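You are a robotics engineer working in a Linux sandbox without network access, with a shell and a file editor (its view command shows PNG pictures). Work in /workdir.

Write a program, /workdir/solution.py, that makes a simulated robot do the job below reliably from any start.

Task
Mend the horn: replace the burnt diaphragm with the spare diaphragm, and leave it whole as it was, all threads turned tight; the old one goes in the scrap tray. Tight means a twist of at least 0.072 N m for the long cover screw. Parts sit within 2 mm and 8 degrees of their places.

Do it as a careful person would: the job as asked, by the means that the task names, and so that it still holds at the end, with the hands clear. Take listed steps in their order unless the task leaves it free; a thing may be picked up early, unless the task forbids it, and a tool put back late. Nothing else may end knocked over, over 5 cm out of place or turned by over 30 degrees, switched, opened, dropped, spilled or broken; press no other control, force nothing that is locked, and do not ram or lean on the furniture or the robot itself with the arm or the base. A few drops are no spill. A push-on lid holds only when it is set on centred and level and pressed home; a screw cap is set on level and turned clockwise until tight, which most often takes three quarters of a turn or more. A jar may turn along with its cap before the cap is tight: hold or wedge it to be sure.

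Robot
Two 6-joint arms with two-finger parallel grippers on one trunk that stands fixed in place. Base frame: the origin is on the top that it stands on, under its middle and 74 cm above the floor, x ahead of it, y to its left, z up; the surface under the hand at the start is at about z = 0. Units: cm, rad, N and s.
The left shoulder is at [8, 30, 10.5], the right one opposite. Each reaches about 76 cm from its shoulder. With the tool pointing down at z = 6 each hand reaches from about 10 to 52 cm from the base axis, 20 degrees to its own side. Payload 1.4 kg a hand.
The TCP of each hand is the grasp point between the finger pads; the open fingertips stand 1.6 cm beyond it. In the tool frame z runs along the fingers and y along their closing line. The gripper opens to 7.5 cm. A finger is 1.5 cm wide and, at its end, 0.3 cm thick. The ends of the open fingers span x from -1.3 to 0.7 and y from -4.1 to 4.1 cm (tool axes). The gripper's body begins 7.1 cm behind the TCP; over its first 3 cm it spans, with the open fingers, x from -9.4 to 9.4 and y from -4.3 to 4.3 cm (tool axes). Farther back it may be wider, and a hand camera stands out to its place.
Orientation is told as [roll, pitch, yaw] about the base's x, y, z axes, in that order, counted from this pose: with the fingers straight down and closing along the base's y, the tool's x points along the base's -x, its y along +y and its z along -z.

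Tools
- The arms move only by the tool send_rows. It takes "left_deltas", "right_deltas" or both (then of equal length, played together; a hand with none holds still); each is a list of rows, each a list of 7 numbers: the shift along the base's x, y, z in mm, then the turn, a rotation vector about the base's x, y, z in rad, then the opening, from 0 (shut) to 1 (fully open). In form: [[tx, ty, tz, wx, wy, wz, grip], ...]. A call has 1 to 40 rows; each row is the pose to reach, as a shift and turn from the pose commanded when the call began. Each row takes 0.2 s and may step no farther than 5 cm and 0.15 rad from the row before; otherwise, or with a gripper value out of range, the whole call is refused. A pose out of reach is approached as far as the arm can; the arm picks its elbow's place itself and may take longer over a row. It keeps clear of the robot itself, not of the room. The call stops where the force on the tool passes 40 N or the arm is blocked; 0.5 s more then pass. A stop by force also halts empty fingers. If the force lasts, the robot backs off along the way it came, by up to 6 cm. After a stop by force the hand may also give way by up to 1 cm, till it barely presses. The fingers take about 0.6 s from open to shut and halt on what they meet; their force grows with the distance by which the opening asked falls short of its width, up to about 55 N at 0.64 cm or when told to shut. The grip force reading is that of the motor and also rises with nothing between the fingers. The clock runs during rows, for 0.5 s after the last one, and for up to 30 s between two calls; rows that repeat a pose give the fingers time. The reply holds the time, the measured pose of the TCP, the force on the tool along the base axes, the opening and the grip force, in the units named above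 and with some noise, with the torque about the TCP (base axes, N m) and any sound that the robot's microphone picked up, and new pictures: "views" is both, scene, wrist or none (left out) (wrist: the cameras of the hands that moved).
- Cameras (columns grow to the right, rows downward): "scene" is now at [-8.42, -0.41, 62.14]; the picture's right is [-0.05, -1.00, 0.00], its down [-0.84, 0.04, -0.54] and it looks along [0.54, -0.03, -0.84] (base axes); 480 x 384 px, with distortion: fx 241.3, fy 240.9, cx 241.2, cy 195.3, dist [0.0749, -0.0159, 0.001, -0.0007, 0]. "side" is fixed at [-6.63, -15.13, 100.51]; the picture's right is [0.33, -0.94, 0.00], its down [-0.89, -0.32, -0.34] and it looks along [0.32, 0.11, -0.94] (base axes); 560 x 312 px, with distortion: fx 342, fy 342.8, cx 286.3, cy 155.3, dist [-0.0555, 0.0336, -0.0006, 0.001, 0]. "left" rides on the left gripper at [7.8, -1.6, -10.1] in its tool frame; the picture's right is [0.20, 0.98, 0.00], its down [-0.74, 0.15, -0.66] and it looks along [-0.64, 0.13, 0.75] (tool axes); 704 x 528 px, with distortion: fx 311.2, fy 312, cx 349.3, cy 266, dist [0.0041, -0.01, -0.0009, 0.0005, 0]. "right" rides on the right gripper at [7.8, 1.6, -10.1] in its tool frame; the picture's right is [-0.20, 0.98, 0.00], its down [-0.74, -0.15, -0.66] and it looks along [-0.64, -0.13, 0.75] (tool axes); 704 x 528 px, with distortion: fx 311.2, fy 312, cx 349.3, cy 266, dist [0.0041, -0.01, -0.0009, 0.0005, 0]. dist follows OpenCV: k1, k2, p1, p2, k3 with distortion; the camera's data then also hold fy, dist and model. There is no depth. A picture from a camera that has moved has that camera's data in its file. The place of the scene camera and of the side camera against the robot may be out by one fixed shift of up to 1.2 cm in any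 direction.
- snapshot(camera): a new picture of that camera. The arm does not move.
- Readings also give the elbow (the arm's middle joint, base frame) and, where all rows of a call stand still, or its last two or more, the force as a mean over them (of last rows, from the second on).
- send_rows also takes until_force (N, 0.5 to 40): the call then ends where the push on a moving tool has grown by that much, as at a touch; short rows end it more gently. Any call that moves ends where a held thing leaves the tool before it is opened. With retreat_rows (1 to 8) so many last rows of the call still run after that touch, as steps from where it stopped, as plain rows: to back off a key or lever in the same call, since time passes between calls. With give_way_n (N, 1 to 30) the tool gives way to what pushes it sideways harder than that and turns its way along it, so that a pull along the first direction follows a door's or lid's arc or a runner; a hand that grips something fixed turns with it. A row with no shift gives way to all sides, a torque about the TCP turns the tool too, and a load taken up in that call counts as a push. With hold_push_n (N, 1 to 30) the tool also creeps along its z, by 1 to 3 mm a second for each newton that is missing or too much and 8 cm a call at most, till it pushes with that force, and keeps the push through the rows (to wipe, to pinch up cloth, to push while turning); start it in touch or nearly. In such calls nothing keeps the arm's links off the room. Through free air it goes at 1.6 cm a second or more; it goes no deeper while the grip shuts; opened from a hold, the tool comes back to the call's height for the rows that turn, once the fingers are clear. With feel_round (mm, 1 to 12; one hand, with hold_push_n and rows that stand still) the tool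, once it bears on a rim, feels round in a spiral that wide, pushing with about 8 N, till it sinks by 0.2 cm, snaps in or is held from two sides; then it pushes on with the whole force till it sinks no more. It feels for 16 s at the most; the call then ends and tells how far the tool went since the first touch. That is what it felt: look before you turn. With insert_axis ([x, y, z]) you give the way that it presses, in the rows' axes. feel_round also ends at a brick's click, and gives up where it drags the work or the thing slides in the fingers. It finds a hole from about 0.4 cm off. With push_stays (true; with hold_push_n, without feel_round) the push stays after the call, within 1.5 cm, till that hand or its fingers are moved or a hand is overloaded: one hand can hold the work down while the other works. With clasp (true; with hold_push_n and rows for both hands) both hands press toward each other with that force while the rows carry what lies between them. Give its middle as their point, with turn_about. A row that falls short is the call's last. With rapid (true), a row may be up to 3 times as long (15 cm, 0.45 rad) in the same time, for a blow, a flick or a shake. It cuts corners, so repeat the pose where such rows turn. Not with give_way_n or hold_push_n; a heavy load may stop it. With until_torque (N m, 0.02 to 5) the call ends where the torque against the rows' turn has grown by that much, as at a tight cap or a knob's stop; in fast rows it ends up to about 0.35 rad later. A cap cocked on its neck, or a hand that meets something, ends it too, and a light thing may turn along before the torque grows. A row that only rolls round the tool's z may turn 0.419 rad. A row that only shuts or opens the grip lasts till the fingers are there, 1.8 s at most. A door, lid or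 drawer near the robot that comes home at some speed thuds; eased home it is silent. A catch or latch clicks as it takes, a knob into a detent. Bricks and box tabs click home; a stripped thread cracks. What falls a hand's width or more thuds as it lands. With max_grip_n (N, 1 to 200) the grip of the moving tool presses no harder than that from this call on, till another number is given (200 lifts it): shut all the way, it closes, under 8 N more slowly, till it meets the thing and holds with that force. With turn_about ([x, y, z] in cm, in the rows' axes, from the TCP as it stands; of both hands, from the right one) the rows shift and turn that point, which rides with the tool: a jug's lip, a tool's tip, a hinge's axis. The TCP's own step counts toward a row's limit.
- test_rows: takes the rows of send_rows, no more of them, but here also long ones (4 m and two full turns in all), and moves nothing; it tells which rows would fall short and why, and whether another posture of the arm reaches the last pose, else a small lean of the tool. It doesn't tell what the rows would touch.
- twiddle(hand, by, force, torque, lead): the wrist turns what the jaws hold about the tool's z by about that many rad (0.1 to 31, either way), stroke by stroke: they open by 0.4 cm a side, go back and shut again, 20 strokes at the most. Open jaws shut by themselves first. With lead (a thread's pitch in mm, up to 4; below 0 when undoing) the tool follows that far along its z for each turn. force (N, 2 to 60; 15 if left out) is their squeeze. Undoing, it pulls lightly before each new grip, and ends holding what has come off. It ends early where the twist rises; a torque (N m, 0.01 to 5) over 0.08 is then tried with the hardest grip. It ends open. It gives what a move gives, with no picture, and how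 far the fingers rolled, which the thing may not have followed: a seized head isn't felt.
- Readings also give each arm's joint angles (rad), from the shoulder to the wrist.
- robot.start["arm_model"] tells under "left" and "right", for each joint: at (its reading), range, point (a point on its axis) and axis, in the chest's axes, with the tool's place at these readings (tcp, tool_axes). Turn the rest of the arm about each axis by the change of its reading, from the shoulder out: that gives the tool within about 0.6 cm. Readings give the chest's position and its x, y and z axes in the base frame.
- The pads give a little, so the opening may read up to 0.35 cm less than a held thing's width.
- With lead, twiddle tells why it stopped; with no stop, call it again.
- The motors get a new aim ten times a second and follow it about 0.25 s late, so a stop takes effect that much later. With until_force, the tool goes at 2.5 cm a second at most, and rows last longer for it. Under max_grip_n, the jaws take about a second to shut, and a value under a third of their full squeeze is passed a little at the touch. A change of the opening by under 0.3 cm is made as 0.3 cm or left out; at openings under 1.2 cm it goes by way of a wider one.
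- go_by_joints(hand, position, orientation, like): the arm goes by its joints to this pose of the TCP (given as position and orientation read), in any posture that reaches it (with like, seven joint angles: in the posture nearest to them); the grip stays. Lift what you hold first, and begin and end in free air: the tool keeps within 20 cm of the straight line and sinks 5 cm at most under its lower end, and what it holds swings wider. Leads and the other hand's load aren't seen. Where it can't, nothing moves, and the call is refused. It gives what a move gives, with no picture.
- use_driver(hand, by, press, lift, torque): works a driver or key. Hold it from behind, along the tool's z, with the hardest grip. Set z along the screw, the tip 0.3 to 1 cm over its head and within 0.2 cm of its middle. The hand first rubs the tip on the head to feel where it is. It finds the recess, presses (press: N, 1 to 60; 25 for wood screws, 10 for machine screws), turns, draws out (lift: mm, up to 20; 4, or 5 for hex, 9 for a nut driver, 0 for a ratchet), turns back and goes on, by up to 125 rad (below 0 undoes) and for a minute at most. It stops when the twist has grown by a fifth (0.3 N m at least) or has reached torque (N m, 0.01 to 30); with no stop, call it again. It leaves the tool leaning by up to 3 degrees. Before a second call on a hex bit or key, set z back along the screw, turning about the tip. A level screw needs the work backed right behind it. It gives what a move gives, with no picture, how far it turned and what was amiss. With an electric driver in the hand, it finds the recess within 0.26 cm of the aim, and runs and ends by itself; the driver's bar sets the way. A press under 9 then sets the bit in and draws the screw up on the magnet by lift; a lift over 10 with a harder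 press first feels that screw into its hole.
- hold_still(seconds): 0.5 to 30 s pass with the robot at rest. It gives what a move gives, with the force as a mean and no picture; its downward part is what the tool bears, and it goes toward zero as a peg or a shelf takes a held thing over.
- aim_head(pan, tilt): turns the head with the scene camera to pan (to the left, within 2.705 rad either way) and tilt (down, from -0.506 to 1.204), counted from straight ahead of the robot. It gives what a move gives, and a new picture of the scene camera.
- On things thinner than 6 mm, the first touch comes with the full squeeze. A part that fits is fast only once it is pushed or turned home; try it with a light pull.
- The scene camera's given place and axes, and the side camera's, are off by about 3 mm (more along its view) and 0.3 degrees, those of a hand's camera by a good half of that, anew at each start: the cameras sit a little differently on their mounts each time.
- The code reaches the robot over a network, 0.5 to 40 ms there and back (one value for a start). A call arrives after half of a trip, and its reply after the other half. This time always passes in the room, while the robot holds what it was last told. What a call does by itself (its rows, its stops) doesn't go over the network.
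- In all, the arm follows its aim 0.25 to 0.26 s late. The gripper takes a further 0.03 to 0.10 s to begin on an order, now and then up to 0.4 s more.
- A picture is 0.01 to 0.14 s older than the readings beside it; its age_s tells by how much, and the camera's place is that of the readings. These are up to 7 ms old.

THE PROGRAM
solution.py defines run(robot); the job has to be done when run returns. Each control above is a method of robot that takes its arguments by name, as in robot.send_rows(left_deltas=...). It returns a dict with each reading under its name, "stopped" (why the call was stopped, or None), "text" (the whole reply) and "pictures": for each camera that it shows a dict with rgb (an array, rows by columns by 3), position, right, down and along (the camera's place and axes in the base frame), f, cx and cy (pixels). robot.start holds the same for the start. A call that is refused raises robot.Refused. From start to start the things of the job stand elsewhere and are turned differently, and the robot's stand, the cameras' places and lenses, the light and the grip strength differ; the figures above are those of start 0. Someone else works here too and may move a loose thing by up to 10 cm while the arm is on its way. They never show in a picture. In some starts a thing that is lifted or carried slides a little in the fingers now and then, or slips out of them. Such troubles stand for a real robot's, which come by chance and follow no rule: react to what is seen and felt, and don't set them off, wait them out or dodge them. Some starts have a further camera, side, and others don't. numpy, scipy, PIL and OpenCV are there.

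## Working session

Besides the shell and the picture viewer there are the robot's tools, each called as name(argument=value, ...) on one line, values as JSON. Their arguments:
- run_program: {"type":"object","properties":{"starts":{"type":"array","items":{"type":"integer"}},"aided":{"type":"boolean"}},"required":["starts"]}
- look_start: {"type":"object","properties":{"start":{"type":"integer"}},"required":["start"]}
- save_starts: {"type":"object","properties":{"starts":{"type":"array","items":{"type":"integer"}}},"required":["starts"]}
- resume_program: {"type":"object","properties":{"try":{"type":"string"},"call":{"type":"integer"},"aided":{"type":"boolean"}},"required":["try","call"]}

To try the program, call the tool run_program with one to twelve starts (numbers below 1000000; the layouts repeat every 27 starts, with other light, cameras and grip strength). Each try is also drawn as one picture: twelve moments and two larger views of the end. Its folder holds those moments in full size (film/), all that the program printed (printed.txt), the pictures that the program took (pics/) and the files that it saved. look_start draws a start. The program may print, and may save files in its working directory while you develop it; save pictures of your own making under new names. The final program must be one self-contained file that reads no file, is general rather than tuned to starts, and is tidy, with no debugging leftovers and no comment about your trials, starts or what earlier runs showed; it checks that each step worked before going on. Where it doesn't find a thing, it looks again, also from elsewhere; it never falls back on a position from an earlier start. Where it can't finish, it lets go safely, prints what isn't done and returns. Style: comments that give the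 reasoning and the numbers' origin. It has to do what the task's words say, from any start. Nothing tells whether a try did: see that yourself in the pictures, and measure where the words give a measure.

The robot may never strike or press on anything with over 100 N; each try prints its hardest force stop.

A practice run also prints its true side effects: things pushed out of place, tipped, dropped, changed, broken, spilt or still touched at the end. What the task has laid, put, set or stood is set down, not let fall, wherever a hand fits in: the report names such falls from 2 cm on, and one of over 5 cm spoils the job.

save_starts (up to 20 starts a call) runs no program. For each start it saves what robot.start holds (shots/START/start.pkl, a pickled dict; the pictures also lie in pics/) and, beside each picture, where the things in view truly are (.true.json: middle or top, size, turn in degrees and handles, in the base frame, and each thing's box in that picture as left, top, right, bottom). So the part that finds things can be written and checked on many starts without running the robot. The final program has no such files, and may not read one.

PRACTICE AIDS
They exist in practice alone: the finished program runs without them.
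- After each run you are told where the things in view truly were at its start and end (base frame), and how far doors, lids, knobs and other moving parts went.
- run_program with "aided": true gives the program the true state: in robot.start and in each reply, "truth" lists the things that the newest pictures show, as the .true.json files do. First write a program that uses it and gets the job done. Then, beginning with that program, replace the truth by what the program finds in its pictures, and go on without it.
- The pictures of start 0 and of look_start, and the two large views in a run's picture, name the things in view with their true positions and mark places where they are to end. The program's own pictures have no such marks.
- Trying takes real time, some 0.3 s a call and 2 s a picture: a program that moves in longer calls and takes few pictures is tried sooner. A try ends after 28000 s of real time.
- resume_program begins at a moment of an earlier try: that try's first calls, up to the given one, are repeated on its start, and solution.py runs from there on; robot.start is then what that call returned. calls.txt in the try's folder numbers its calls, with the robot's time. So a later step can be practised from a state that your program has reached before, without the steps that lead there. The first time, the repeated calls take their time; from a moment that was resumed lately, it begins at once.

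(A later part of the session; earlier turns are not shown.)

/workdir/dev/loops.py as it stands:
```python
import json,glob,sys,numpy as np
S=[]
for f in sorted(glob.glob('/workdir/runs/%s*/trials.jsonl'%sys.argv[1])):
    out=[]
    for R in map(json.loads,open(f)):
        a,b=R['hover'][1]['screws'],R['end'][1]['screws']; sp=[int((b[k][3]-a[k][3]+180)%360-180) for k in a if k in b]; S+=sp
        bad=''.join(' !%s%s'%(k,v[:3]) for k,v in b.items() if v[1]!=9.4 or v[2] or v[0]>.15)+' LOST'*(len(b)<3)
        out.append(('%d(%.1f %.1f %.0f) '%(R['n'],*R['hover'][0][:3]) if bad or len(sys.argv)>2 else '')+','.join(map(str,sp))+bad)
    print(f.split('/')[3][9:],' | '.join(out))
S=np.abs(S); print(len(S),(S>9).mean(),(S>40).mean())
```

run_program(starts=[300,301,302,303,304,306,307,308,309,201,115,113], aided=true)

```text
start 300: the program ran to its end; ended at 760 s after 519 calls; force stops 0; side effects: hn drivers power is still touched; picture: runs/086_start300/film.png
truly, at the start (base frame, cm): spare diaphragm middle [44.2, -12.4, 0.8], turned 105.0 degrees; blue driver cover middle [33.2, -15.0, 9.8], turned -90.0 degrees; scrap top [33.8, 13.0, 0.4], turned -90.0 degrees; cross screwdriver middle [43.8, -44.3, 10.1], turned 4.0 degrees; way bar (green end pushed in: it drives in; red: o middle [35.4, -44.3, 10.8], slid to -0.5 (shut -0.5, open 0.5); electric cross screwdriver middle [35.5, -44.8, 15.9], turned 4.0 degrees; electric cross screwdriver shaft middle [35.4, -44.9, 5.5], turned to 0.1 degrees (shut 0.0, open 360.0); tool block middle [39.7, -44.6, 3.5], turned 4.0 degrees; speaker horn middle [32.8, -15.0, 4.2], turned -90.0 degrees; scrap tray middle [33.8, 13.0, 1.5], turned -90.0 degrees; pink packing pad middle [23.3,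 -33.0, 0.4], turned -90.0 degrees; leaflet middle [61.4, -22.2, 13.3], turned -88.0 degrees; spirit bottle middle [18.3, -43.0, 4.1], turned -91.0 degrees; screw block middle [21.8, 1.0, 1.3], turned -90.0 degrees
truly, at the end (base frame, cm): spare diaphragm middle [44.2, -12.4, 0.8], turned 105.0 degrees; blue driver cover middle [33.3, -15.0, 9.8], turned -92.0 degrees; long cover screw middle [37.0, -15.0, 9.4], turned 3.0 degrees; long cover screw middle [30.8, -11.4, 9.4], turned -75.0 degrees; long cover screw middle [30.8, -25.3, 0.3], turned 107.0 degrees; scrap top [33.8, 13.0, 0.4], turned -90.0 degrees; electric cross screwdriver middle [25.3, -32.3, 29.6], turned -6.0 degrees; way bar (green end pushed in: it drives in; red: o middle [25.5, -31.8, 24.6], slid to -0.5 (shut -0.5, open 0.5); electric cross screwdriver shaft middle [25.6, -32.3, 19.2], turned to 15357.3 degrees (shut 0.0, open 360.0); speaker horn middle [32.9, -15.0, 4.2], turned -90.0 degrees; screw block middle [21.8, 1.0, 1.3], turned -90.0 degrees; pink packing pad middle [23.3, -33.0, 0.4], turned -90.0 degrees; cross screwdriver middle [43.8, -44.3, 10.1], turned 4.0 degrees; spirit bottle middle [18.3, -43.0, 4.1], turned -91.0 degrees; leaflet middle [61.4, -22.2, 13.3], turned -88.0 degrees; scrap tray middle [33.8, 13.0, 1.5], turned -90.0 degrees
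truly, parts that move: way bar (green end pushed in: it drives in; red: o slides from -5 (shut) to 5 (open) mm: -5 at the start, -5 to -5 on the way, -5 at the end; electric cross screwdriver shaft turns from 0 (shut) to 360 (open) degrees: 0.1 at the start, 0.1 to 15357.3 on the way, 15357.3 at the end
6 ['FAILED fatal\n']

start 301: the program ran to its end; ended at 724 s after 508 calls; force stops 0; side effects: hn drivers power is still touched; picture: runs/086_start301/film.png
truly, at the start (base frame, cm): spare diaphragm middle [14.6, -21.0, 0.8], turned 101.0 degrees; blue driver cover middle [28.2, -15.0, 9.8], turned -90.0 degrees; scrap top [28.8, 13.0, 0.4], turned -90.0 degrees; leaflet middle [51.2, -16.9, 13.3], turned -97.0 degrees; speaker horn middle [27.8, -15.0, 4.2], turned -90.0 degrees; scrap tray middle [28.8, 13.0, 1.5], turned -90.0 degrees; cross screwdriver middle [42.1, -45.2, 10.1], turned -4.0 degrees; electric cross screwdriver middle [33.9, -44.6, 15.9], turned -4.0 degrees; tool block middle [38.0, -44.9, 3.5], turned -4.0 degrees; pink packing pad middle [18.3, -33.0, 0.4], turned -90.0 degrees; spirit bottle middle [13.3, -43.0, 4.1], turned -91.0 degrees; screw block middle [16.8, 1.0, 1.3], turned -90.0 degrees
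truly, at the end (base frame, cm): spare diaphragm middle [14.6, -21.0, 0.8], turned 101.0 degrees; blue driver cover middle [28.3, -14.9, 10.4], turned -90.0 degrees; long cover screw middle [31.9, -15.1, 9.6], turned -51.0 degrees; long cover screw middle [25.8, -11.4, 9.4], turned -88.0 degrees; long cover screw middle [25.7, -18.4, 10.1], turned 118.0 degrees; scrap top [28.8, 13.0, 0.4], turned -90.0 degrees; electric cross screwdriver middle [27.0, -33.2, 29.2], turned -8.0 degrees; way bar (green end pushed in: it drives in; red: o middle [27.1, -32.6, 24.1], slid to -0.5 (shut -0.5, open 0.5); electric cross screwdriver shaft middle [27.1, -33.1, 18.8], turned to 14582.5 degrees (shut 0.0, open 360.0); speaker horn middle [27.8, -15.0, 4.2], turned -90.0 degrees; screw block middle [16.8, 1.0, 1.3], turned -90.0 degrees; leaflet middle [51.2, -16.9, 13.3], turned -97.0 degrees; cross screwdriver middle [42.1, -45.2, 10.1], turned -3.0 degrees; pink packing pad middle [18.3, -33.0, 0.4], turned -90.0 degrees; tool block middle [38.0, -44.9, 3.5], turned -3.0 degrees; scrap tray middle [28.8, 13.0, 1.5], turned -90.0 degrees
truly, parts that move: way bar (green end pushed in: it drives in; red: o slides from -5 (shut) to 5 (open) mm: -5 at the start, -5 to -5 on the way, -5 at the end; electric cross screwdriver shaft turns from 0 (shut) to 360 (open) degrees: 0.1 at the start, 0.1 to 14582.5 on the way, 14582.5 at the end
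4 ['FAILED fatal\n']

start 302: the program ran to its end; ended at 602 s after 419 calls; force stops 0; side effects: hn drivers power is still touched; picture: runs/086_start302/film.png
truly, at the start (base frame, cm): spare diaphragm middle [40.4, -26.7, 0.8], turned 146.0 degrees; blue driver cover middle [38.2, -10.0, 9.8], turned -90.0 degrees; scrap top [38.8, 18.0, 0.4], turned -90.0 degrees; cross screwdriver middle [41.0, -39.4, 10.1], turned 13.0 degrees; way bar (green end pushed in: it drives in; red: o middle [32.8, -40.7, 10.8], slid to -0.5 (shut -0.5, open 0.5); tool block middle [37.0, -40.3, 3.5], turned 13.0 degrees; electric cross screwdriver middle [32.9, -41.1, 15.9], turned 13.0 degrees; electric cross screwdriver shaft middle [32.9, -41.2, 5.5], turned to 0.1 degrees (shut 0.0, open 360.0); scrap tray middle [38.8, 18.0, 1.5], turned -90.0 degrees; pink packing pad middle [28.3, -28.0, 0.4], turned -90.0 degrees; spirit bottle middle [23.3, -38.0, 4.1], turned -91.0 degrees; speaker horn middle [37.8, -10.0, 4.2], turned -90.0 degrees; leaflet middle [63.5, -15.4, 13.3], turned -95.0 degrees; screw block middle [26.8, 6.0, 1.3], turned -90.0 degrees
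truly, at the end (base frame, cm): spare diaphragm middle [40.4, -26.7, 0.8], turned 146.0 degrees; blue driver cover middle [38.2, -9.9, 10.5], turned -89.0 degrees; long cover screw middle [41.9, -10.0, 9.6], turned -84.0 degrees; long cover screw middle [35.7, -6.5, 9.4], turned -72.0 degrees; long cover screw middle [35.8, -13.5, 10.2], turned 130.0 degrees; scrap top [38.8, 18.0, 0.4], turned -90.0 degrees; electric cross screwdriver middle [24.7, -33.1, 29.3], turned -9.0 degrees; way bar (green end pushed in: it drives in; red: o middle [24.9, -32.5, 24.3], slid to -0.5 (shut -0.5, open 0.5); electric cross screwdriver shaft middle [24.9, -32.9, 18.9], turned to 14284.6 degrees (shut 0.0, open 360.0); speaker horn middle [37.8, -10.0, 4.2], turned -90.0 degrees; cross screwdriver middle [41.0, -39.4, 10.1], turned 13.0 degrees; screw block middle [26.8, 6.0, 1.3], turned -90.0 degrees; pink packing pad middle [28.3, -28.0, 0.4], turned -90.0 degrees; leaflet middle [63.5, -15.4, 13.3], turned -95.0 degrees; spirit bottle middle [23.3, -38.0, 4.1], turned -91.0 degrees; tool block middle [37.0, -40.3, 3.5], turned 13.0 degrees
truly, parts that move: way bar (green end pushed in: it drives in; red: o slides from -5 (shut) to 5 (open) mm: -5 at the start, -5 to -5 on the way, -5 at the end; electric cross screwdriver shaft turns from 0 (shut) to 360 (open) degrees: 0.1 at the start, 0.1 to 14284.6 on the way, 14284.6 at the end
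5 ['FAILED fatal\n']

start 303: the program ran to its end; ended at 369 s after 252 calls; force stops 0; side effects: hn drivers power is still touched; picture: runs/086_start303/film.png
truly, at the start (base frame, cm): spare diaphragm middle [25.5, -8.3, 0.8], turned 79.0 degrees; blue driver cover middle [38.2, -10.0, 9.8], turned -90.0 degrees; long cover screw middle [41.9, -10.0, 9.0], turned -90.0 degrees; long cover screw middle [35.8, -13.6, 9.0], turned -90.0 degrees; scrap top [38.8, 18.0, 0.4], turned -90.0 degrees; speaker horn middle [37.8, -10.0, 4.2], turned -90.0 degrees; way bar (green end pushed in: it drives in; red: o middle [42.6, -36.1, 10.8], slid to -0.5 (shut -0.5, open 0.5); scrap tray middle [38.8, 18.0, 1.5], turned -90.0 degrees; electric cross screwdriver middle [42.8, -36.5, 15.9], turned 26.0 degrees; cross screwdriver middle [50.3, -33.0, 10.1], turned 26.0 degrees; electric cross screwdriver shaft middle [42.8, -36.6, 5.5], turned to 0.1 degrees (shut 0.0, open 360.0); pink packing pad middle [28.3, -28.0, 0.4], turned -90.0 degrees; tool block middle [46.6, -34.8, 3.5], turned 26.0 degrees; spirit bottle middle [23.3, -38.0, 4.1], turned -91.0 degrees; screw block middle [26.8, 6.0, 1.3], turned -90.0 degrees; leaflet middle [66.8, -1.6, 13.3], turned -91.0 degrees
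truly, at the end (base frame, cm): spare diaphragm middle [25.5, -8.3, 0.8], turned 79.0 degrees; blue driver cover middle [38.2, -10.0, 9.8], turned -90.0 degrees; long cover screw middle [35.7, -6.4, 9.4], turned 170.0 degrees; long cover screw middle [35.7, -13.5, 9.4], turned -100.0 degrees; scrap top [38.8, 18.0, 0.4], turned -90.0 degrees; electric cross screwdriver middle [24.2, -32.7, 29.4], turned -8.0 degrees; way bar (green end pushed in: it drives in; red: o middle [24.4, -32.2, 24.4], slid to -0.5 (shut -0.5, open 0.5); electric cross screwdriver shaft middle [24.4, -32.6, 19.1], turned to 13642.6 degrees (shut 0.0, open 360.0); speaker horn middle [37.8, -9.9, 4.2], turned -90.0 degrees; screw block middle [26.8, 6.0, 1.3], turned -90.0 degrees; pink packing pad middle [28.3, -28.0, 0.4], turned -90.0 degrees; spirit bottle middle [23.3, -38.0, 4.1], turned -91.0 degrees; cross screwdriver middle [50.3, -33.0, 10.1], turned 26.0 degrees; tool block middle [46.6, -34.8, 3.5], turned 26.0 degrees; leaflet middle [66.8, -1.6, 13.3], turned -91.0 degrees; scrap tray middle [38.8, 18.0, 1.5], turned -90.0 degrees
truly, parts that move: way bar (green end pushed in: it drives in; red: o slides from -5 (shut) to 5 (open) mm: -5 at the start, -5 to -5 on the way, -5 at the end; electric cross screwdriver shaft turns from 0 (shut) to 360 (open) degrees: 0.1 at the start, 0.1 to 13642.6 on the way, 13642.6 at the end
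2 ['FAILED fatal\n']

start 304: the program ran to its end; ended at 362 s after 243 calls; force stops 0; side effects: hn drivers power is still touched; picture: runs/086_start304/film.png
truly, at the start (base frame, cm): spare diaphragm middle [21.9, -14.8, 1.3], turned -164.0 degrees; blue driver cover middle [38.2, -10.0, 9.8], turned -90.0 degrees; scrap top [38.8, 18.0, 0.4], turned -90.0 degrees; electric cross screwdriver middle [44.3, -40.4, 15.9], turned 1.0 degrees; electric cross screwdriver shaft middle [44.2, -40.5, 5.5], turned to 0.1 degrees (shut 0.0, open 360.0); scrap tray middle [38.8, 18.0, 1.5], turned -90.0 degrees; tool block middle [48.5, -40.5, 3.5], turned 1.0 degrees; cross screwdriver middle [52.6, -40.4, 10.1], turned 1.0 degrees; spirit bottle middle [23.3, -38.0, 4.1], turned -91.0 degrees; speaker horn middle [37.8, -10.0, 4.2], turned -90.0 degrees; pink packing pad middle [19.3, -20.4, 0.4], turned -83.0 degrees; leaflet middle [62.8, -12.4, 13.3], turned -99.0 degrees; screw block middle [26.8, 6.0, 1.3], turned -90.0 degrees
truly, at the end (base frame, cm): spare diaphragm middle [21.9, -14.8, 1.3], turned -164.0 degrees; blue driver cover middle [38.5, -10.2, 9.9], turned -89.0 degrees; long cover screw middle [42.1, -10.2, 9.4], turned -78.0 degrees; long cover screw middle [36.0, -6.6, 9.5], turned -140.0 degrees; long cover screw middle [36.1, -13.7, 9.5], turned -153.0 degrees; scrap top [38.8, 18.0, 0.4], turned -90.0 degrees; electric cross screwdriver middle [25.5, -32.6, 29.5], turned -8.0 degrees; way bar (green end pushed in: it drives in; red: o middle [25.6, -32.0, 24.5], slid to -0.5 (shut -0.5, open 0.5); electric cross screwdriver shaft middle [25.7, -32.5, 19.2], turned to 14169.1 degrees (shut 0.0, open 360.0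); speaker horn middle [37.8, -10.0, 4.2], turned -90.0 degrees; screw block middle [26.8, 6.0, 1.3], turned -90.0 degrees; leaflet middle [62.8, -12.4, 13.3], turned -99.0 degrees; pink packing pad middle [19.3, -20.4, 0.4], turned -83.0 degrees; spirit bottle middle [23.3, -38.0, 4.1], turned -91.0 degrees; scrap tray middle [38.8, 18.0, 1.5], turned -90.0 degrees; cross screwdriver middle [52.6, -40.4, 10.1], turned 1.0 degrees
truly, parts that move: electric cross screwdriver shaft turns from 0 (shut) to 360 (open) degrees: 0.1 at the start, 0.1 to 14169.1 on the way, 14169.1 at the end; way bar (green end pushed in: it drives in; red: o slides from -5 (shut) to 5 (open) mm: -5 at the start, -5 to -5 on the way, -5 at the end
2 ['FAILED fatal\n']

start 306: the program ran to its end; ended at 347 s after 231 calls; force stops 0; side effects: hn cover is still touched; hn drivers power is still touched; picture: runs/086_start306/film.png
truly, at the start (base frame, cm): spare diaphragm middle [40.1, -13.5, 0.8], turned -74.0 degrees; blue driver cover middle [28.2, -10.0, 9.8], turned -90.0 degrees; scrap top [28.8, 18.0, 0.4], turned -90.0 degrees; scrap tray middle [28.8, 18.0, 1.5], turned -90.0 degrees; electric cross screwdriver middle [25.7, -42.5, 15.9], turned -29.0 degrees; tool block middle [29.2, -44.6, 3.5], turned -29.0 degrees; leaflet middle [57.0, -12.4, 13.3], turned -87.0 degrees; speaker horn middle [27.8, -10.0, 4.2], turned -90.0 degrees; pink packing pad middle [18.3, -28.0, 0.4], turned -90.0 degrees; screw block middle [16.8, 6.0, 1.3], turned -90.0 degrees
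truly, at the end (base frame, cm): spare diaphragm middle [40.1, -13.5, 0.8], turned -74.0 degrees; blue driver cover middle [28.0, -10.0, 10.3], turned -89.0 degrees; long cover screw middle [31.7, -10.0, 9.4], turned -42.0 degrees; long cover screw middle [25.0, -6.6, 9.6], turned -7.0 degrees; long cover screw middle [25.5, -13.5, 9.5], turned -22.0 degrees; scrap top [28.8, 18.0, 0.4], turned -90.0 degrees; electric cross screwdriver middle [24.3, -33.2, 29.5], turned -8.0 degrees; way bar (green end pushed in: it drives in; red: o middle [24.5, -32.7, 24.5], slid to -0.5 (shut -0.5, open 0.5); speaker horn middle [27.6, -10.0, 4.2], turned -90.0 degrees; electric cross screwdriver shaft middle [24.5, -33.1, 19.1], turned to 12506.8 degrees (shut 0.0, open 360.0); screw block middle [16.8, 6.0, 1.3], turned -90.0 degrees; cross screwdriver middle [32.8, -46.6, 10.1], turned -29.0 degrees; pink packing pad middle [18.3, -28.0, 0.4], turned -90.0 degrees; leaflet middle [57.0, -12.4, 13.3], turned -87.0 degrees; tool block middle [29.2, -44.6, 3.5], turned -29.0 degrees; spirit bottle middle [13.3, -38.0, 4.1], turned -91.0 degrees
truly, parts that move: way bar (green end pushed in: it drives in; red: o slides from -5 (shut) to 5 (open) mm: -5 at the start, -5 to -5 on the way, -5 at the end; electric cross screwdriver shaft turns from 0 (shut) to 360 (open) degrees: 0.1 at the start, 0.1 to 12506.8 on the way, 12506.8 at the end
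1 ['FAILED Stuck() Traceback (most recent ca']

start 307: the program ran to its end; ended at 447 s after 299 calls; force stops 0; side effects: hn drivers power is still touched; picture: runs/086_start307/film.png
truly, at the start (base frame, cm): spare diaphragm middle [47.8, -8.3, 0.8], turned 86.0 degrees; blue driver cover middle [33.2, -15.0, 9.8], turned -90.0 degrees; long cover screw middle [36.9, -15.0, 9.0], turned -90.0 degrees; long cover screw middle [30.8, -18.6, 9.0], turned -90.0 degrees; scrap top [33.8, 13.0, 0.4], turned -90.0 degrees; speaker horn middle [32.8, -15.0, 4.2], turned -90.0 degrees; cross screwdriver middle [45.6, -37.6, 10.1], turned 15.0 degrees; way bar (green end pushed in: it drives in; red: o middle [37.5, -39.2, 10.8], slid to -0.5 (shut -0.5, open 0.5); electric cross screwdriver middle [37.6, -39.7, 15.9], turned 15.0 degrees; tool block middle [41.7, -38.7, 3.5], turned 15.0 degrees; electric cross screwdriver shaft middle [37.6, -39.8, 5.5], turned to 0.1 degrees (shut 0.0, open 360.0); scrap tray middle [33.8, 13.0, 1.5], turned -90.0 degrees; pink packing pad middle [23.3, -33.0, 0.4], turned -90.0 degrees; leaflet middle [63.2, -15.0, 13.3], turned -90.0 degrees; spirit bottle middle [18.3, -43.0, 4.1], turned -91.0 degrees; screw block middle [21.8, 1.0, 1.3], turned -90.0 degrees
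truly, at the end (base frame, cm): spare diaphragm middle [47.8, -8.3, 0.8], turned 86.0 degrees; blue driver cover middle [33.2, -15.0, 9.8], turned -88.0 degrees; long cover screw middle [36.9, -15.0, 9.4], turned -4.0 degrees; long cover screw middle [31.2, -18.8, 9.5], turned 10.0 degrees; scrap top [33.8, 13.0, 0.4], turned -90.0 degrees; electric cross screwdriver middle [25.3, -32.9, 29.5], turned -8.0 degrees; way bar (green end pushed in: it drives in; red: o middle [25.5, -32.5, 24.5], slid to -0.5 (shut -0.5, open 0.5); electric cross screwdriver shaft middle [25.6, -33.0, 19.1], turned to 15626.2 degrees (shut 0.0, open 360.0); speaker horn middle [32.8, -15.0, 4.2], turned -90.0 degrees; screw block middle [21.8, 1.0, 1.3], turned -90.0 degrees; pink packing pad middle [23.3, -33.0, 0.4], turned -90.0 degrees; cross screwdriver middle [45.6, -37.6, 10.1], turned 15.0 degrees; tool block middle [41.7, -38.7, 3.5], turned 15.0 degrees; spirit bottle middle [18.3, -43.0, 4.1], turned -91.0 degrees; leaflet middle [63.2, -15.0, 13.3], turned -90.0 degrees; scrap tray middle [33.8, 13.0, 1.5], turned -90.0 degrees
truly, parts that move: way bar (green end pushed in: it drives in; red: o slides from -5 (shut) to 5 (open) mm: -5 at the start, -5 to -5 on the way, -5 at the end; electric cross screwdriver shaft turns from 0 (shut) to 360 (open) degrees: 0.1 at the start, 0.1 to 15626.2 on the way, 15626.2 at the end
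3 ['FAILED fatal\n']

start 308: the program ran to its end; ended at 386 s after 257 calls; force stops 0; side effects: hn drivers power is still touched; picture: runs/086_start308/film.png
truly, at the start (base frame, cm): spare diaphragm middle [20.1, -10.7, 1.6], turned -167.0 degrees; blue driver cover middle [33.2, 5.0, 9.8], turned -90.0 degrees; scrap top [33.8, 33.0, 0.4], turned -90.0 degrees; scrap tray middle [33.8, 33.0, 1.5], turned -90.0 degrees; way bar (green end pushed in: it drives in; red: o middle [40.6, -23.9, 10.8], slid to -0.5 (shut -0.5, open 0.5); electric cross screwdriver middle [40.6, -24.3, 15.9], turned -12.0 degrees; electric cross screwdriver shaft middle [40.5, -24.4, 5.5], turned to 0.1 degrees (shut 0.0, open 360.0); spirit bottle middle [18.3, -23.0, 4.1], turned -91.0 degrees; tool block middle [44.6, -25.3, 3.5], turned -12.0 degrees; cross screwdriver middle [48.6, -26.2, 10.1], turned -12.0 degrees; screw block middle [21.8, 21.0, 1.3], turned -90.0 degrees; leaflet middle [57.8, 13.8, 13.3], turned -83.0 degrees; speaker horn middle [32.8, 5.0, 4.2], turned -90.0 degrees; pink packing pad middle [17.5, -12.4, 0.4], turned -121.0 degrees
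truly, at the end (base frame, cm): spare diaphragm middle [20.1, -10.7, 1.6], turned -167.0 degrees; blue driver cover middle [33.6, 4.9, 10.0], turned -89.0 degrees; long cover screw middle [37.3, 5.0, 9.4], turned -158.0 degrees; long cover screw middle [31.0, 8.5, 9.4], turned 120.0 degrees; long cover screw middle [31.1, 1.3, 9.5], turned 29.0 degrees; scrap top [33.8, 33.0, 0.4], turned -90.0 degrees; electric cross screwdriver middle [25.7, -32.7, 29.7], turned -9.0 degrees; way bar (green end pushed in: it drives in; red: o middle [25.9, -32.2, 24.7], slid to -0.5 (shut -0.5, open 0.5); electric cross screwdriver shaft middle [25.9, -32.6, 19.4], turned to 14757.1 degrees (shut 0.0, open 360.0); speaker horn middle [32.8, 5.0, 4.2], turned -90.0 degrees; screw block middle [21.8, 21.0, 1.3], turned -90.0 degrees; leaflet middle [57.8, 13.8, 13.3], turned -83.0 degrees; pink packing pad middle [17.5, -12.4, 0.4], turned -121.0 degrees; cross screwdriver middle [48.6, -26.2, 10.1], turned -12.0 degrees; spirit bottle middle [18.3, -23.0, 4.1], turned -91.0 degrees; scrap tray middle [33.8, 33.0, 1.5], turned -90.0 degrees
truly, parts that move: way bar (green end pushed in: it drives in; red: o slides from -5 (shut) to 5 (open) mm: -5 at the start, -5 to -5 on the way, -5 at the end; electric cross screwdriver shaft turns from 0 (shut) to 360 (open) degrees: 0.1 at the start, 0.1 to 14757.1 on the way, 14757.1 at the end
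2 ['FAILED fatal\n']

start 309: the program ran to its end; ended at 516 s after 316 calls; force stops 0; side effects: hn cover is still touched; hn drivers power is still touched; picture: runs/086_start309/film.png
truly, at the start (base frame, cm): spare diaphragm middle [15.5, 0.4, 0.8], turned 167.0 degrees; blue driver cover middle [33.2, 5.0, 9.8], turned -90.0 degrees; scrap top [33.8, 33.0, 0.4], turned -90.0 degrees; scrap tray middle [33.8, 33.0, 1.5], turned -90.0 degrees; way bar (green end pushed in: it drives in; red: o middle [37.8, -27.3, 10.8], slid to -0.5 (shut -0.5, open 0.5); electric cross screwdriver middle [37.7, -27.7, 15.9], turned -19.0 degrees; tool block middle [41.6, -29.2, 3.5], turned -19.0 degrees; cross screwdriver middle [45.4, -30.5, 10.1], turned -19.0 degrees; spirit bottle middle [18.3, -23.0, 4.1], turned -91.0 degrees; screw block middle [21.8, 21.0, 1.3], turned -90.0 degrees; speaker horn middle [32.8, 5.0, 4.2], turned -90.0 degrees; pink packing pad middle [23.3, -13.0, 0.4], turned -90.0 degrees; leaflet middle [56.9, 3.8, 13.3], turned -105.0 degrees
truly, at the end (base frame, cm): spare diaphragm middle [15.5, 0.4, 0.8], turned 167.0 degrees; blue driver cover middle [33.2, 5.1, 10.3], turned -89.0 degrees; long cover screw middle [30.7, 8.7, 9.6], turned 58.0 degrees; long cover screw middle [30.8, 1.6, 9.4], turned 130.0 degrees; scrap top [33.8, 33.0, 0.4], turned -90.0 degrees; electric cross screwdriver middle [18.7, -41.1, 25.1], turned -44.0 degrees; way bar (green end pushed in: it drives in; red: o middle [18.1, -39.9, 20.2], slid to -0.5 (shut -0.5, open 0.5); speaker horn middle [32.8, 5.1, 4.2], turned -90.0 degrees; electric cross screwdriver shaft middle [16.8, -39.4, 15.1], turned to 15617.4 degrees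 (shut 0.0, open 360.0); screw block middle [21.8, 21.0, 1.3], turned -90.0 degrees; pink packing pad middle [23.3, -13.0, 0.4], turned -90.0 degrees; leaflet middle [56.9, 3.8, 13.3], turned -105.0 degrees; spirit bottle middle [18.3, -23.0, 4.1], turned -91.0 degrees; scrap tray middle [33.8, 33.0, 1.5], turned -90.0 degrees; cross screwdriver middle [45.4, -30.5, 10.1], turned -19.0 degrees; tool block middle [41.6, -29.2, 3.5], turned -19.0 degrees
truly, parts that move: way bar (green end pushed in: it drives in; red: o slides from -5 (shut) to 5 (open) mm: -5 at the start, -5 to -5 on the way, -5 at the end; electric cross screwdriver shaft turns from 0 (shut) to 360 (open) degrees: 0.1 at the start, 0.1 to 15617.4 on the way, 15617.4 at the end
2 ['FAILED Stuck() Traceback (most recent ca']

start 201: the program ran to its end; ended at 540 s after 336 calls; force stops 0; side effects: hn horn was pushed out of place; hn drivers power is still touched; picture: runs/086_start201/film.png
truly, at the start (base frame, cm): spare diaphragm middle [15.5, 0.4, 0.8], turned 167.0 degrees; blue driver cover middle [33.2, 5.0, 9.8], turned -90.0 degrees; scrap top [33.8, 33.0, 0.4], turned -90.0 degrees; way bar (green end pushed in: it drives in; red: o middle [37.8, -27.3, 10.8], slid to -0.5 (shut -0.5, open 0.5); scrap tray middle [33.8, 33.0, 1.5], turned -90.0 degrees; electric cross screwdriver middle [37.8, -27.7, 15.9], turned -16.0 degrees; tool block middle [41.6, -29.2, 3.5], turned -19.0 degrees; cross screwdriver middle [45.7, -30.6, 10.1], turned -19.0 degrees; spirit bottle middle [18.3, -23.0, 4.1], turned -91.0 degrees; screw block middle [21.8, 21.0, 1.3], turned -90.0 degrees; speaker horn middle [32.8, 5.0, 4.2], turned -90.0 degrees; pink packing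 pad middle [23.3, -13.0, 0.4], turned -90.0 degrees; leaflet middle [56.9, 3.8, 13.3], turned -105.0 degrees
truly, at the end (base frame, cm): spare diaphragm middle [15.5, 0.4, 0.8], turned 167.0 degrees; blue driver cover middle [33.5, 10.7, 9.8], turned -36.0 degrees; long cover screw middle [35.7, 13.7, 9.4], turned 3.0 degrees; long cover screw middle [29.2, 10.8, 9.4], turned 144.0 degrees; long cover screw middle [34.9, 6.7, 9.4], turned -55.0 degrees; scrap top [33.8, 33.0, 0.4], turned -90.0 degrees; electric cross screwdriver middle [27.2, -32.2, 29.2], turned -6.0 degrees; way bar (green end pushed in: it drives in; red: o middle [29.2, -31.8, 24.5], slid to -0.5 (shut -0.5, open 0.5); electric cross screwdriver shaft middle [31.2, -32.4, 19.6], turned to 20353.8 degrees (shut 0.0, open 360.0); speaker horn middle [33.3, 10.4, 4.2], turned -36.0 degrees; screw block middle [21.8, 21.0, 1.3], turned -90.0 degrees; cross screwdriver middle [45.7, -30.6, 10.1], turned -19.0 degrees; scrap tray middle [33.8, 33.0, 1.5], turned -90.0 degrees; spirit bottle middle [18.3, -23.0, 4.1], turned -91.0 degrees; tool block middle [41.6, -29.2, 3.5], turned -19.0 degrees; pink packing pad middle [23.3, -13.0, 0.4], turned -90.0 degrees
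truly, parts that move: way bar (green end pushed in: it drives in; red: o slides from -5 (shut) to 5 (open) mm: -5 at the start, -5 to -5 on the way, -5 at the end; electric cross screwdriver shaft turns from 0 (shut) to 360 (open) degrees: 0.1 at the start, 0.1 to 20353.8 on the way, 20353.8 at the end
0 ["FAILED GiveUp('the right hand can not re"]

start 115: the program ran to its end; ended at 1246 s after 885 calls; force stops 0; side effects: hn drivers power is still touched; picture: runs/086_start115/film.png
truly, at the start (base frame, cm): spare diaphragm middle [21.9, -14.8, 1.3], turned -164.0 degrees; blue driver cover middle [38.2, -10.0, 9.8], turned -90.0 degrees; scrap top [38.8, 18.0, 0.4], turned -90.0 degrees; electric cross screwdriver middle [44.3, -40.4, 15.9], turned 1.0 degrees; electric cross screwdriver shaft middle [44.2, -40.5, 5.5], turned to 0.1 degrees (shut 0.0, open 360.0); scrap tray middle [38.8, 18.0, 1.5], turned -90.0 degrees; tool block middle [48.5, -40.5, 3.5], turned 1.0 degrees; cross screwdriver middle [52.6, -40.4, 10.1], turned 1.0 degrees; spirit bottle middle [23.3, -38.0, 4.1], turned -91.0 degrees; speaker horn middle [37.8, -10.0, 4.2], turned -90.0 degrees; pink packing pad middle [19.3, -20.4, 0.4], turned -83.0 degrees; leaflet middle [62.8, -12.4, 13.3], turned -99.0 degrees; screw block middle [26.8, 6.0, 1.3], turned -90.0 degrees
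truly, at the end (base frame, cm): spare diaphragm middle [21.9, -14.8, 1.3], turned -164.0 degrees; blue driver cover middle [38.3, -10.0, 10.5], turned -90.0 degrees; long cover screw middle [42.0, -9.9, 9.7], turned 109.0 degrees; long cover screw middle [35.8, -6.5, 9.4], turned 0.0 degrees; long cover screw middle [35.9, -13.6, 10.1], turned 164.0 degrees; scrap top [38.8, 18.0, 0.4], turned -90.0 degrees; electric cross screwdriver middle [25.6, -32.5, 29.4], turned -8.0 degrees; way bar (green end pushed in: it drives in; red: o middle [25.8, -32.1, 24.4], slid to -0.5 (shut -0.5, open 0.5); electric cross screwdriver shaft middle [25.8, -32.6, 19.0], turned to 14557.2 degrees (shut 0.0, open 360.0); speaker horn middle [37.9, -10.1, 4.2], turned -90.0 degrees; screw block middle [26.8, 6.0, 1.3], turned -90.0 degrees; leaflet middle [62.8, -12.4, 13.3], turned -99.0 degrees; pink packing pad middle [19.3, -20.4, 0.4], turned -83.0 degrees; spirit bottle middle [23.3, -38.0, 4.1], turned -91.0 degrees; scrap tray middle [38.8, 18.0, 1.5], turned -90.0 degrees; cross screwdriver middle [52.6, -40.4, 10.1], turned 1.0 degrees
truly, parts that move: electric cross screwdriver shaft turns from 0 (shut) to 360 (open) degrees: 0.1 at the start, 0.1 to 14557.2 on the way, 14557.2 at the end; way bar (green end pushed in: it drives in; red: o slides from -5 (shut) to 5 (open) mm: -5 at the start, -5 to -5 on the way, -5 at the end
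15 ['FAILED fatal\n']

start 113: the program ran to its end; ended at 371 s after 254 calls; force stops 0; side effects: hn drivers power is still touched; picture: runs/086_start113/film.png
truly, at the start (base frame, cm): spare diaphragm middle [40.4, -26.7, 0.8], turned 146.0 degrees; blue driver cover middle [38.2, -10.0, 9.8], turned -90.0 degrees; scrap top [38.8, 18.0, 0.4], turned -90.0 degrees; cross screwdriver middle [41.0, -39.4, 10.1], turned 13.0 degrees; way bar (green end pushed in: it drives in; red: o middle [32.8, -40.7, 10.8], slid to -0.5 (shut -0.5, open 0.5); tool block middle [37.0, -40.3, 3.5], turned 13.0 degrees; electric cross screwdriver middle [32.9, -41.1, 15.9], turned 13.0 degrees; electric cross screwdriver shaft middle [32.9, -41.2, 5.5], turned to 0.1 degrees (shut 0.0, open 360.0); scrap tray middle [38.8, 18.0, 1.5], turned -90.0 degrees; pink packing pad middle [28.3, -28.0, 0.4], turned -90.0 degrees; spirit bottle middle [23.3, -38.0, 4.1], turned -91.0 degrees; speaker horn middle [37.8, -10.0, 4.2], turned -90.0 degrees; leaflet middle [63.5, -15.4, 13.3], turned -95.0 degrees; screw block middle [26.8, 6.0, 1.3], turned -90.0 degrees
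truly, at the end (base frame, cm): spare diaphragm middle [40.4, -26.7, 0.8], turned 146.0 degrees; blue driver cover middle [38.3, -10.2, 10.0], turned -84.0 degrees; long cover screw middle [41.9, -9.8, 9.4], turned 77.0 degrees; long cover screw middle [35.4, -6.9, 9.5], turned -4.0 degrees; long cover screw middle [36.2, -13.8, 9.5], turned -46.0 degrees; scrap top [38.8, 18.0, 0.4], turned -90.0 degrees; electric cross screwdriver middle [24.5, -33.0, 29.5], turned -9.0 degrees; way bar (green end pushed in: it drives in; red: o middle [24.7, -32.4, 24.4], slid to -0.5 (shut -0.5, open 0.5); electric cross screwdriver shaft middle [24.7, -32.8, 19.1], turned to 13782.9 degrees (shut 0.0, open 360.0); speaker horn middle [37.8, -10.0, 4.2], turned -90.0 degrees; screw block middle [26.8, 6.0, 1.3], turned -90.0 degrees; cross screwdriver middle [41.0, -39.4, 10.1], turned 13.0 degrees; pink packing pad middle [28.3, -28.0, 0.4], turned -90.0 degrees; spirit bottle middle [23.3, -38.0, 4.1], turned -91.0 degrees; leaflet middle [63.5, -15.4, 13.3], turned -95.0 degrees; tool block middle [37.0, -40.3, 3.5], turned 13.0 degrees
truly, parts that move: way bar (green end pushed in: it drives in; red: o slides from -5 (shut) to 5 (open) mm: -5 at the start, -5 to -5 on the way, -5 at the end; electric cross screwdriver shaft turns from 0 (shut) to 360 (open) degrees: 0.1 at the start, 0.1 to 13782.9 on the way, 13782.9 at the end
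2 ['FAILED fatal\n']
```

```bash
cd /workdir && python dev/loops.py 086 x 2>&1 | head -120
```

```text
113 200(0.0 0.0 0) 0,0 | 247(0.0 0.0 0) -48,46 !0[0.2, 9.4, 6] !1[0.57, 9.5, 0] !2[0.51, 9.5, 0]
115 196(0.0 0.0 0) 2,0 | 234(0.0 0.0 0) 9,1 | 275(0.0 0.0 0) 0,0 | 341(0.0 0.0 0) 15,7 | 382(0.0 0.0 0) 36,1 | 426(0.0 0.0 0) 3,0 | 499(0.0 0.0 0) 0,1 | 540(0.0 0.0 0) 0,-42 | 581(0.0 0.0 0) -1,-2 | 648(0.0 0.0 0) 8,25 | 689(0.0 0.0 0) 2,0 | 728(0.0 0.0 0) -17,2 | 796(0.0 0.0 0) 0,-1 | 838(0.0 0.0 0) 8,6 | 878(0.0 0.0 0) -4,15 !0[0.2, 9.7, 7] !2[0.07, 10.1, 7]
300 189(0.0 0.0 0) 0,-18,1 | 229(0.0 0.0 0) 0,0,0 | 270(0.0 0.0 0) -12,-23,-13 | 384(0.0 0.0 0) 0,-1,0 | 424(0.0 0.0 0) -11,66,14 !2[0.29, 9.5, 3] | 512(0.0 0.0 0) -22,23 LOST
301 210(0.0 0.0 0) 2,31,15 | 251(0.0 0.0 0) 48,-35,-2 | 293(0.0 0.0 0) 60,-8,-30 | 501(0.0 0.0 0) 126,-8,1 !0[0.1, 9.6, 5] !2[0.16, 10.1, 6]
302 213(0.0 0.0 0) 9,-80 | 251(0.0 0.0 0) 0,-2 | 294(0.0 0.0 0) -92,15 | 367(0.0 0.0 0) 1,10 | 412(0.0 0.0 0) -3,-2,1 !0[0.0, 9.6, 7] !1[0.07, 9.4, 1] !2[0.07, 10.2, 7]
303 199(0.0 0.0 0) -2,1 | 245(0.0 0.0 0) -2,-2 LOST
304 192(0.0 0.0 0) -1,-13 | 236(0.0 0.0 0) -46,-26 !0[0.28, 9.4, 4] !1[0.29, 9.5, 2] !2[0.38, 9.5, 1]
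306 200(0.0 0.0 0) -19,49,20
307 210(0.0 0.0 0) 1,3,24 | 255(0.0 0.0 0) 1,-8,32 | 292(0.0 0.0 0) 1,-2 !2[0.51, 9.5, 4] LOST
308 212(0.0 0.0 0) -4,0 | 251(0.0 0.0 0) -12,68 !0[0.4, 9.4, 8] !1[0.26, 9.4, 1] !2[0.38, 9.5, 0]
309 193(0.0 0.0 0) -4,38 | 285(0.0 0.0 0) -12,-1
101 0.39603960396039606 0.1188118811881188
```

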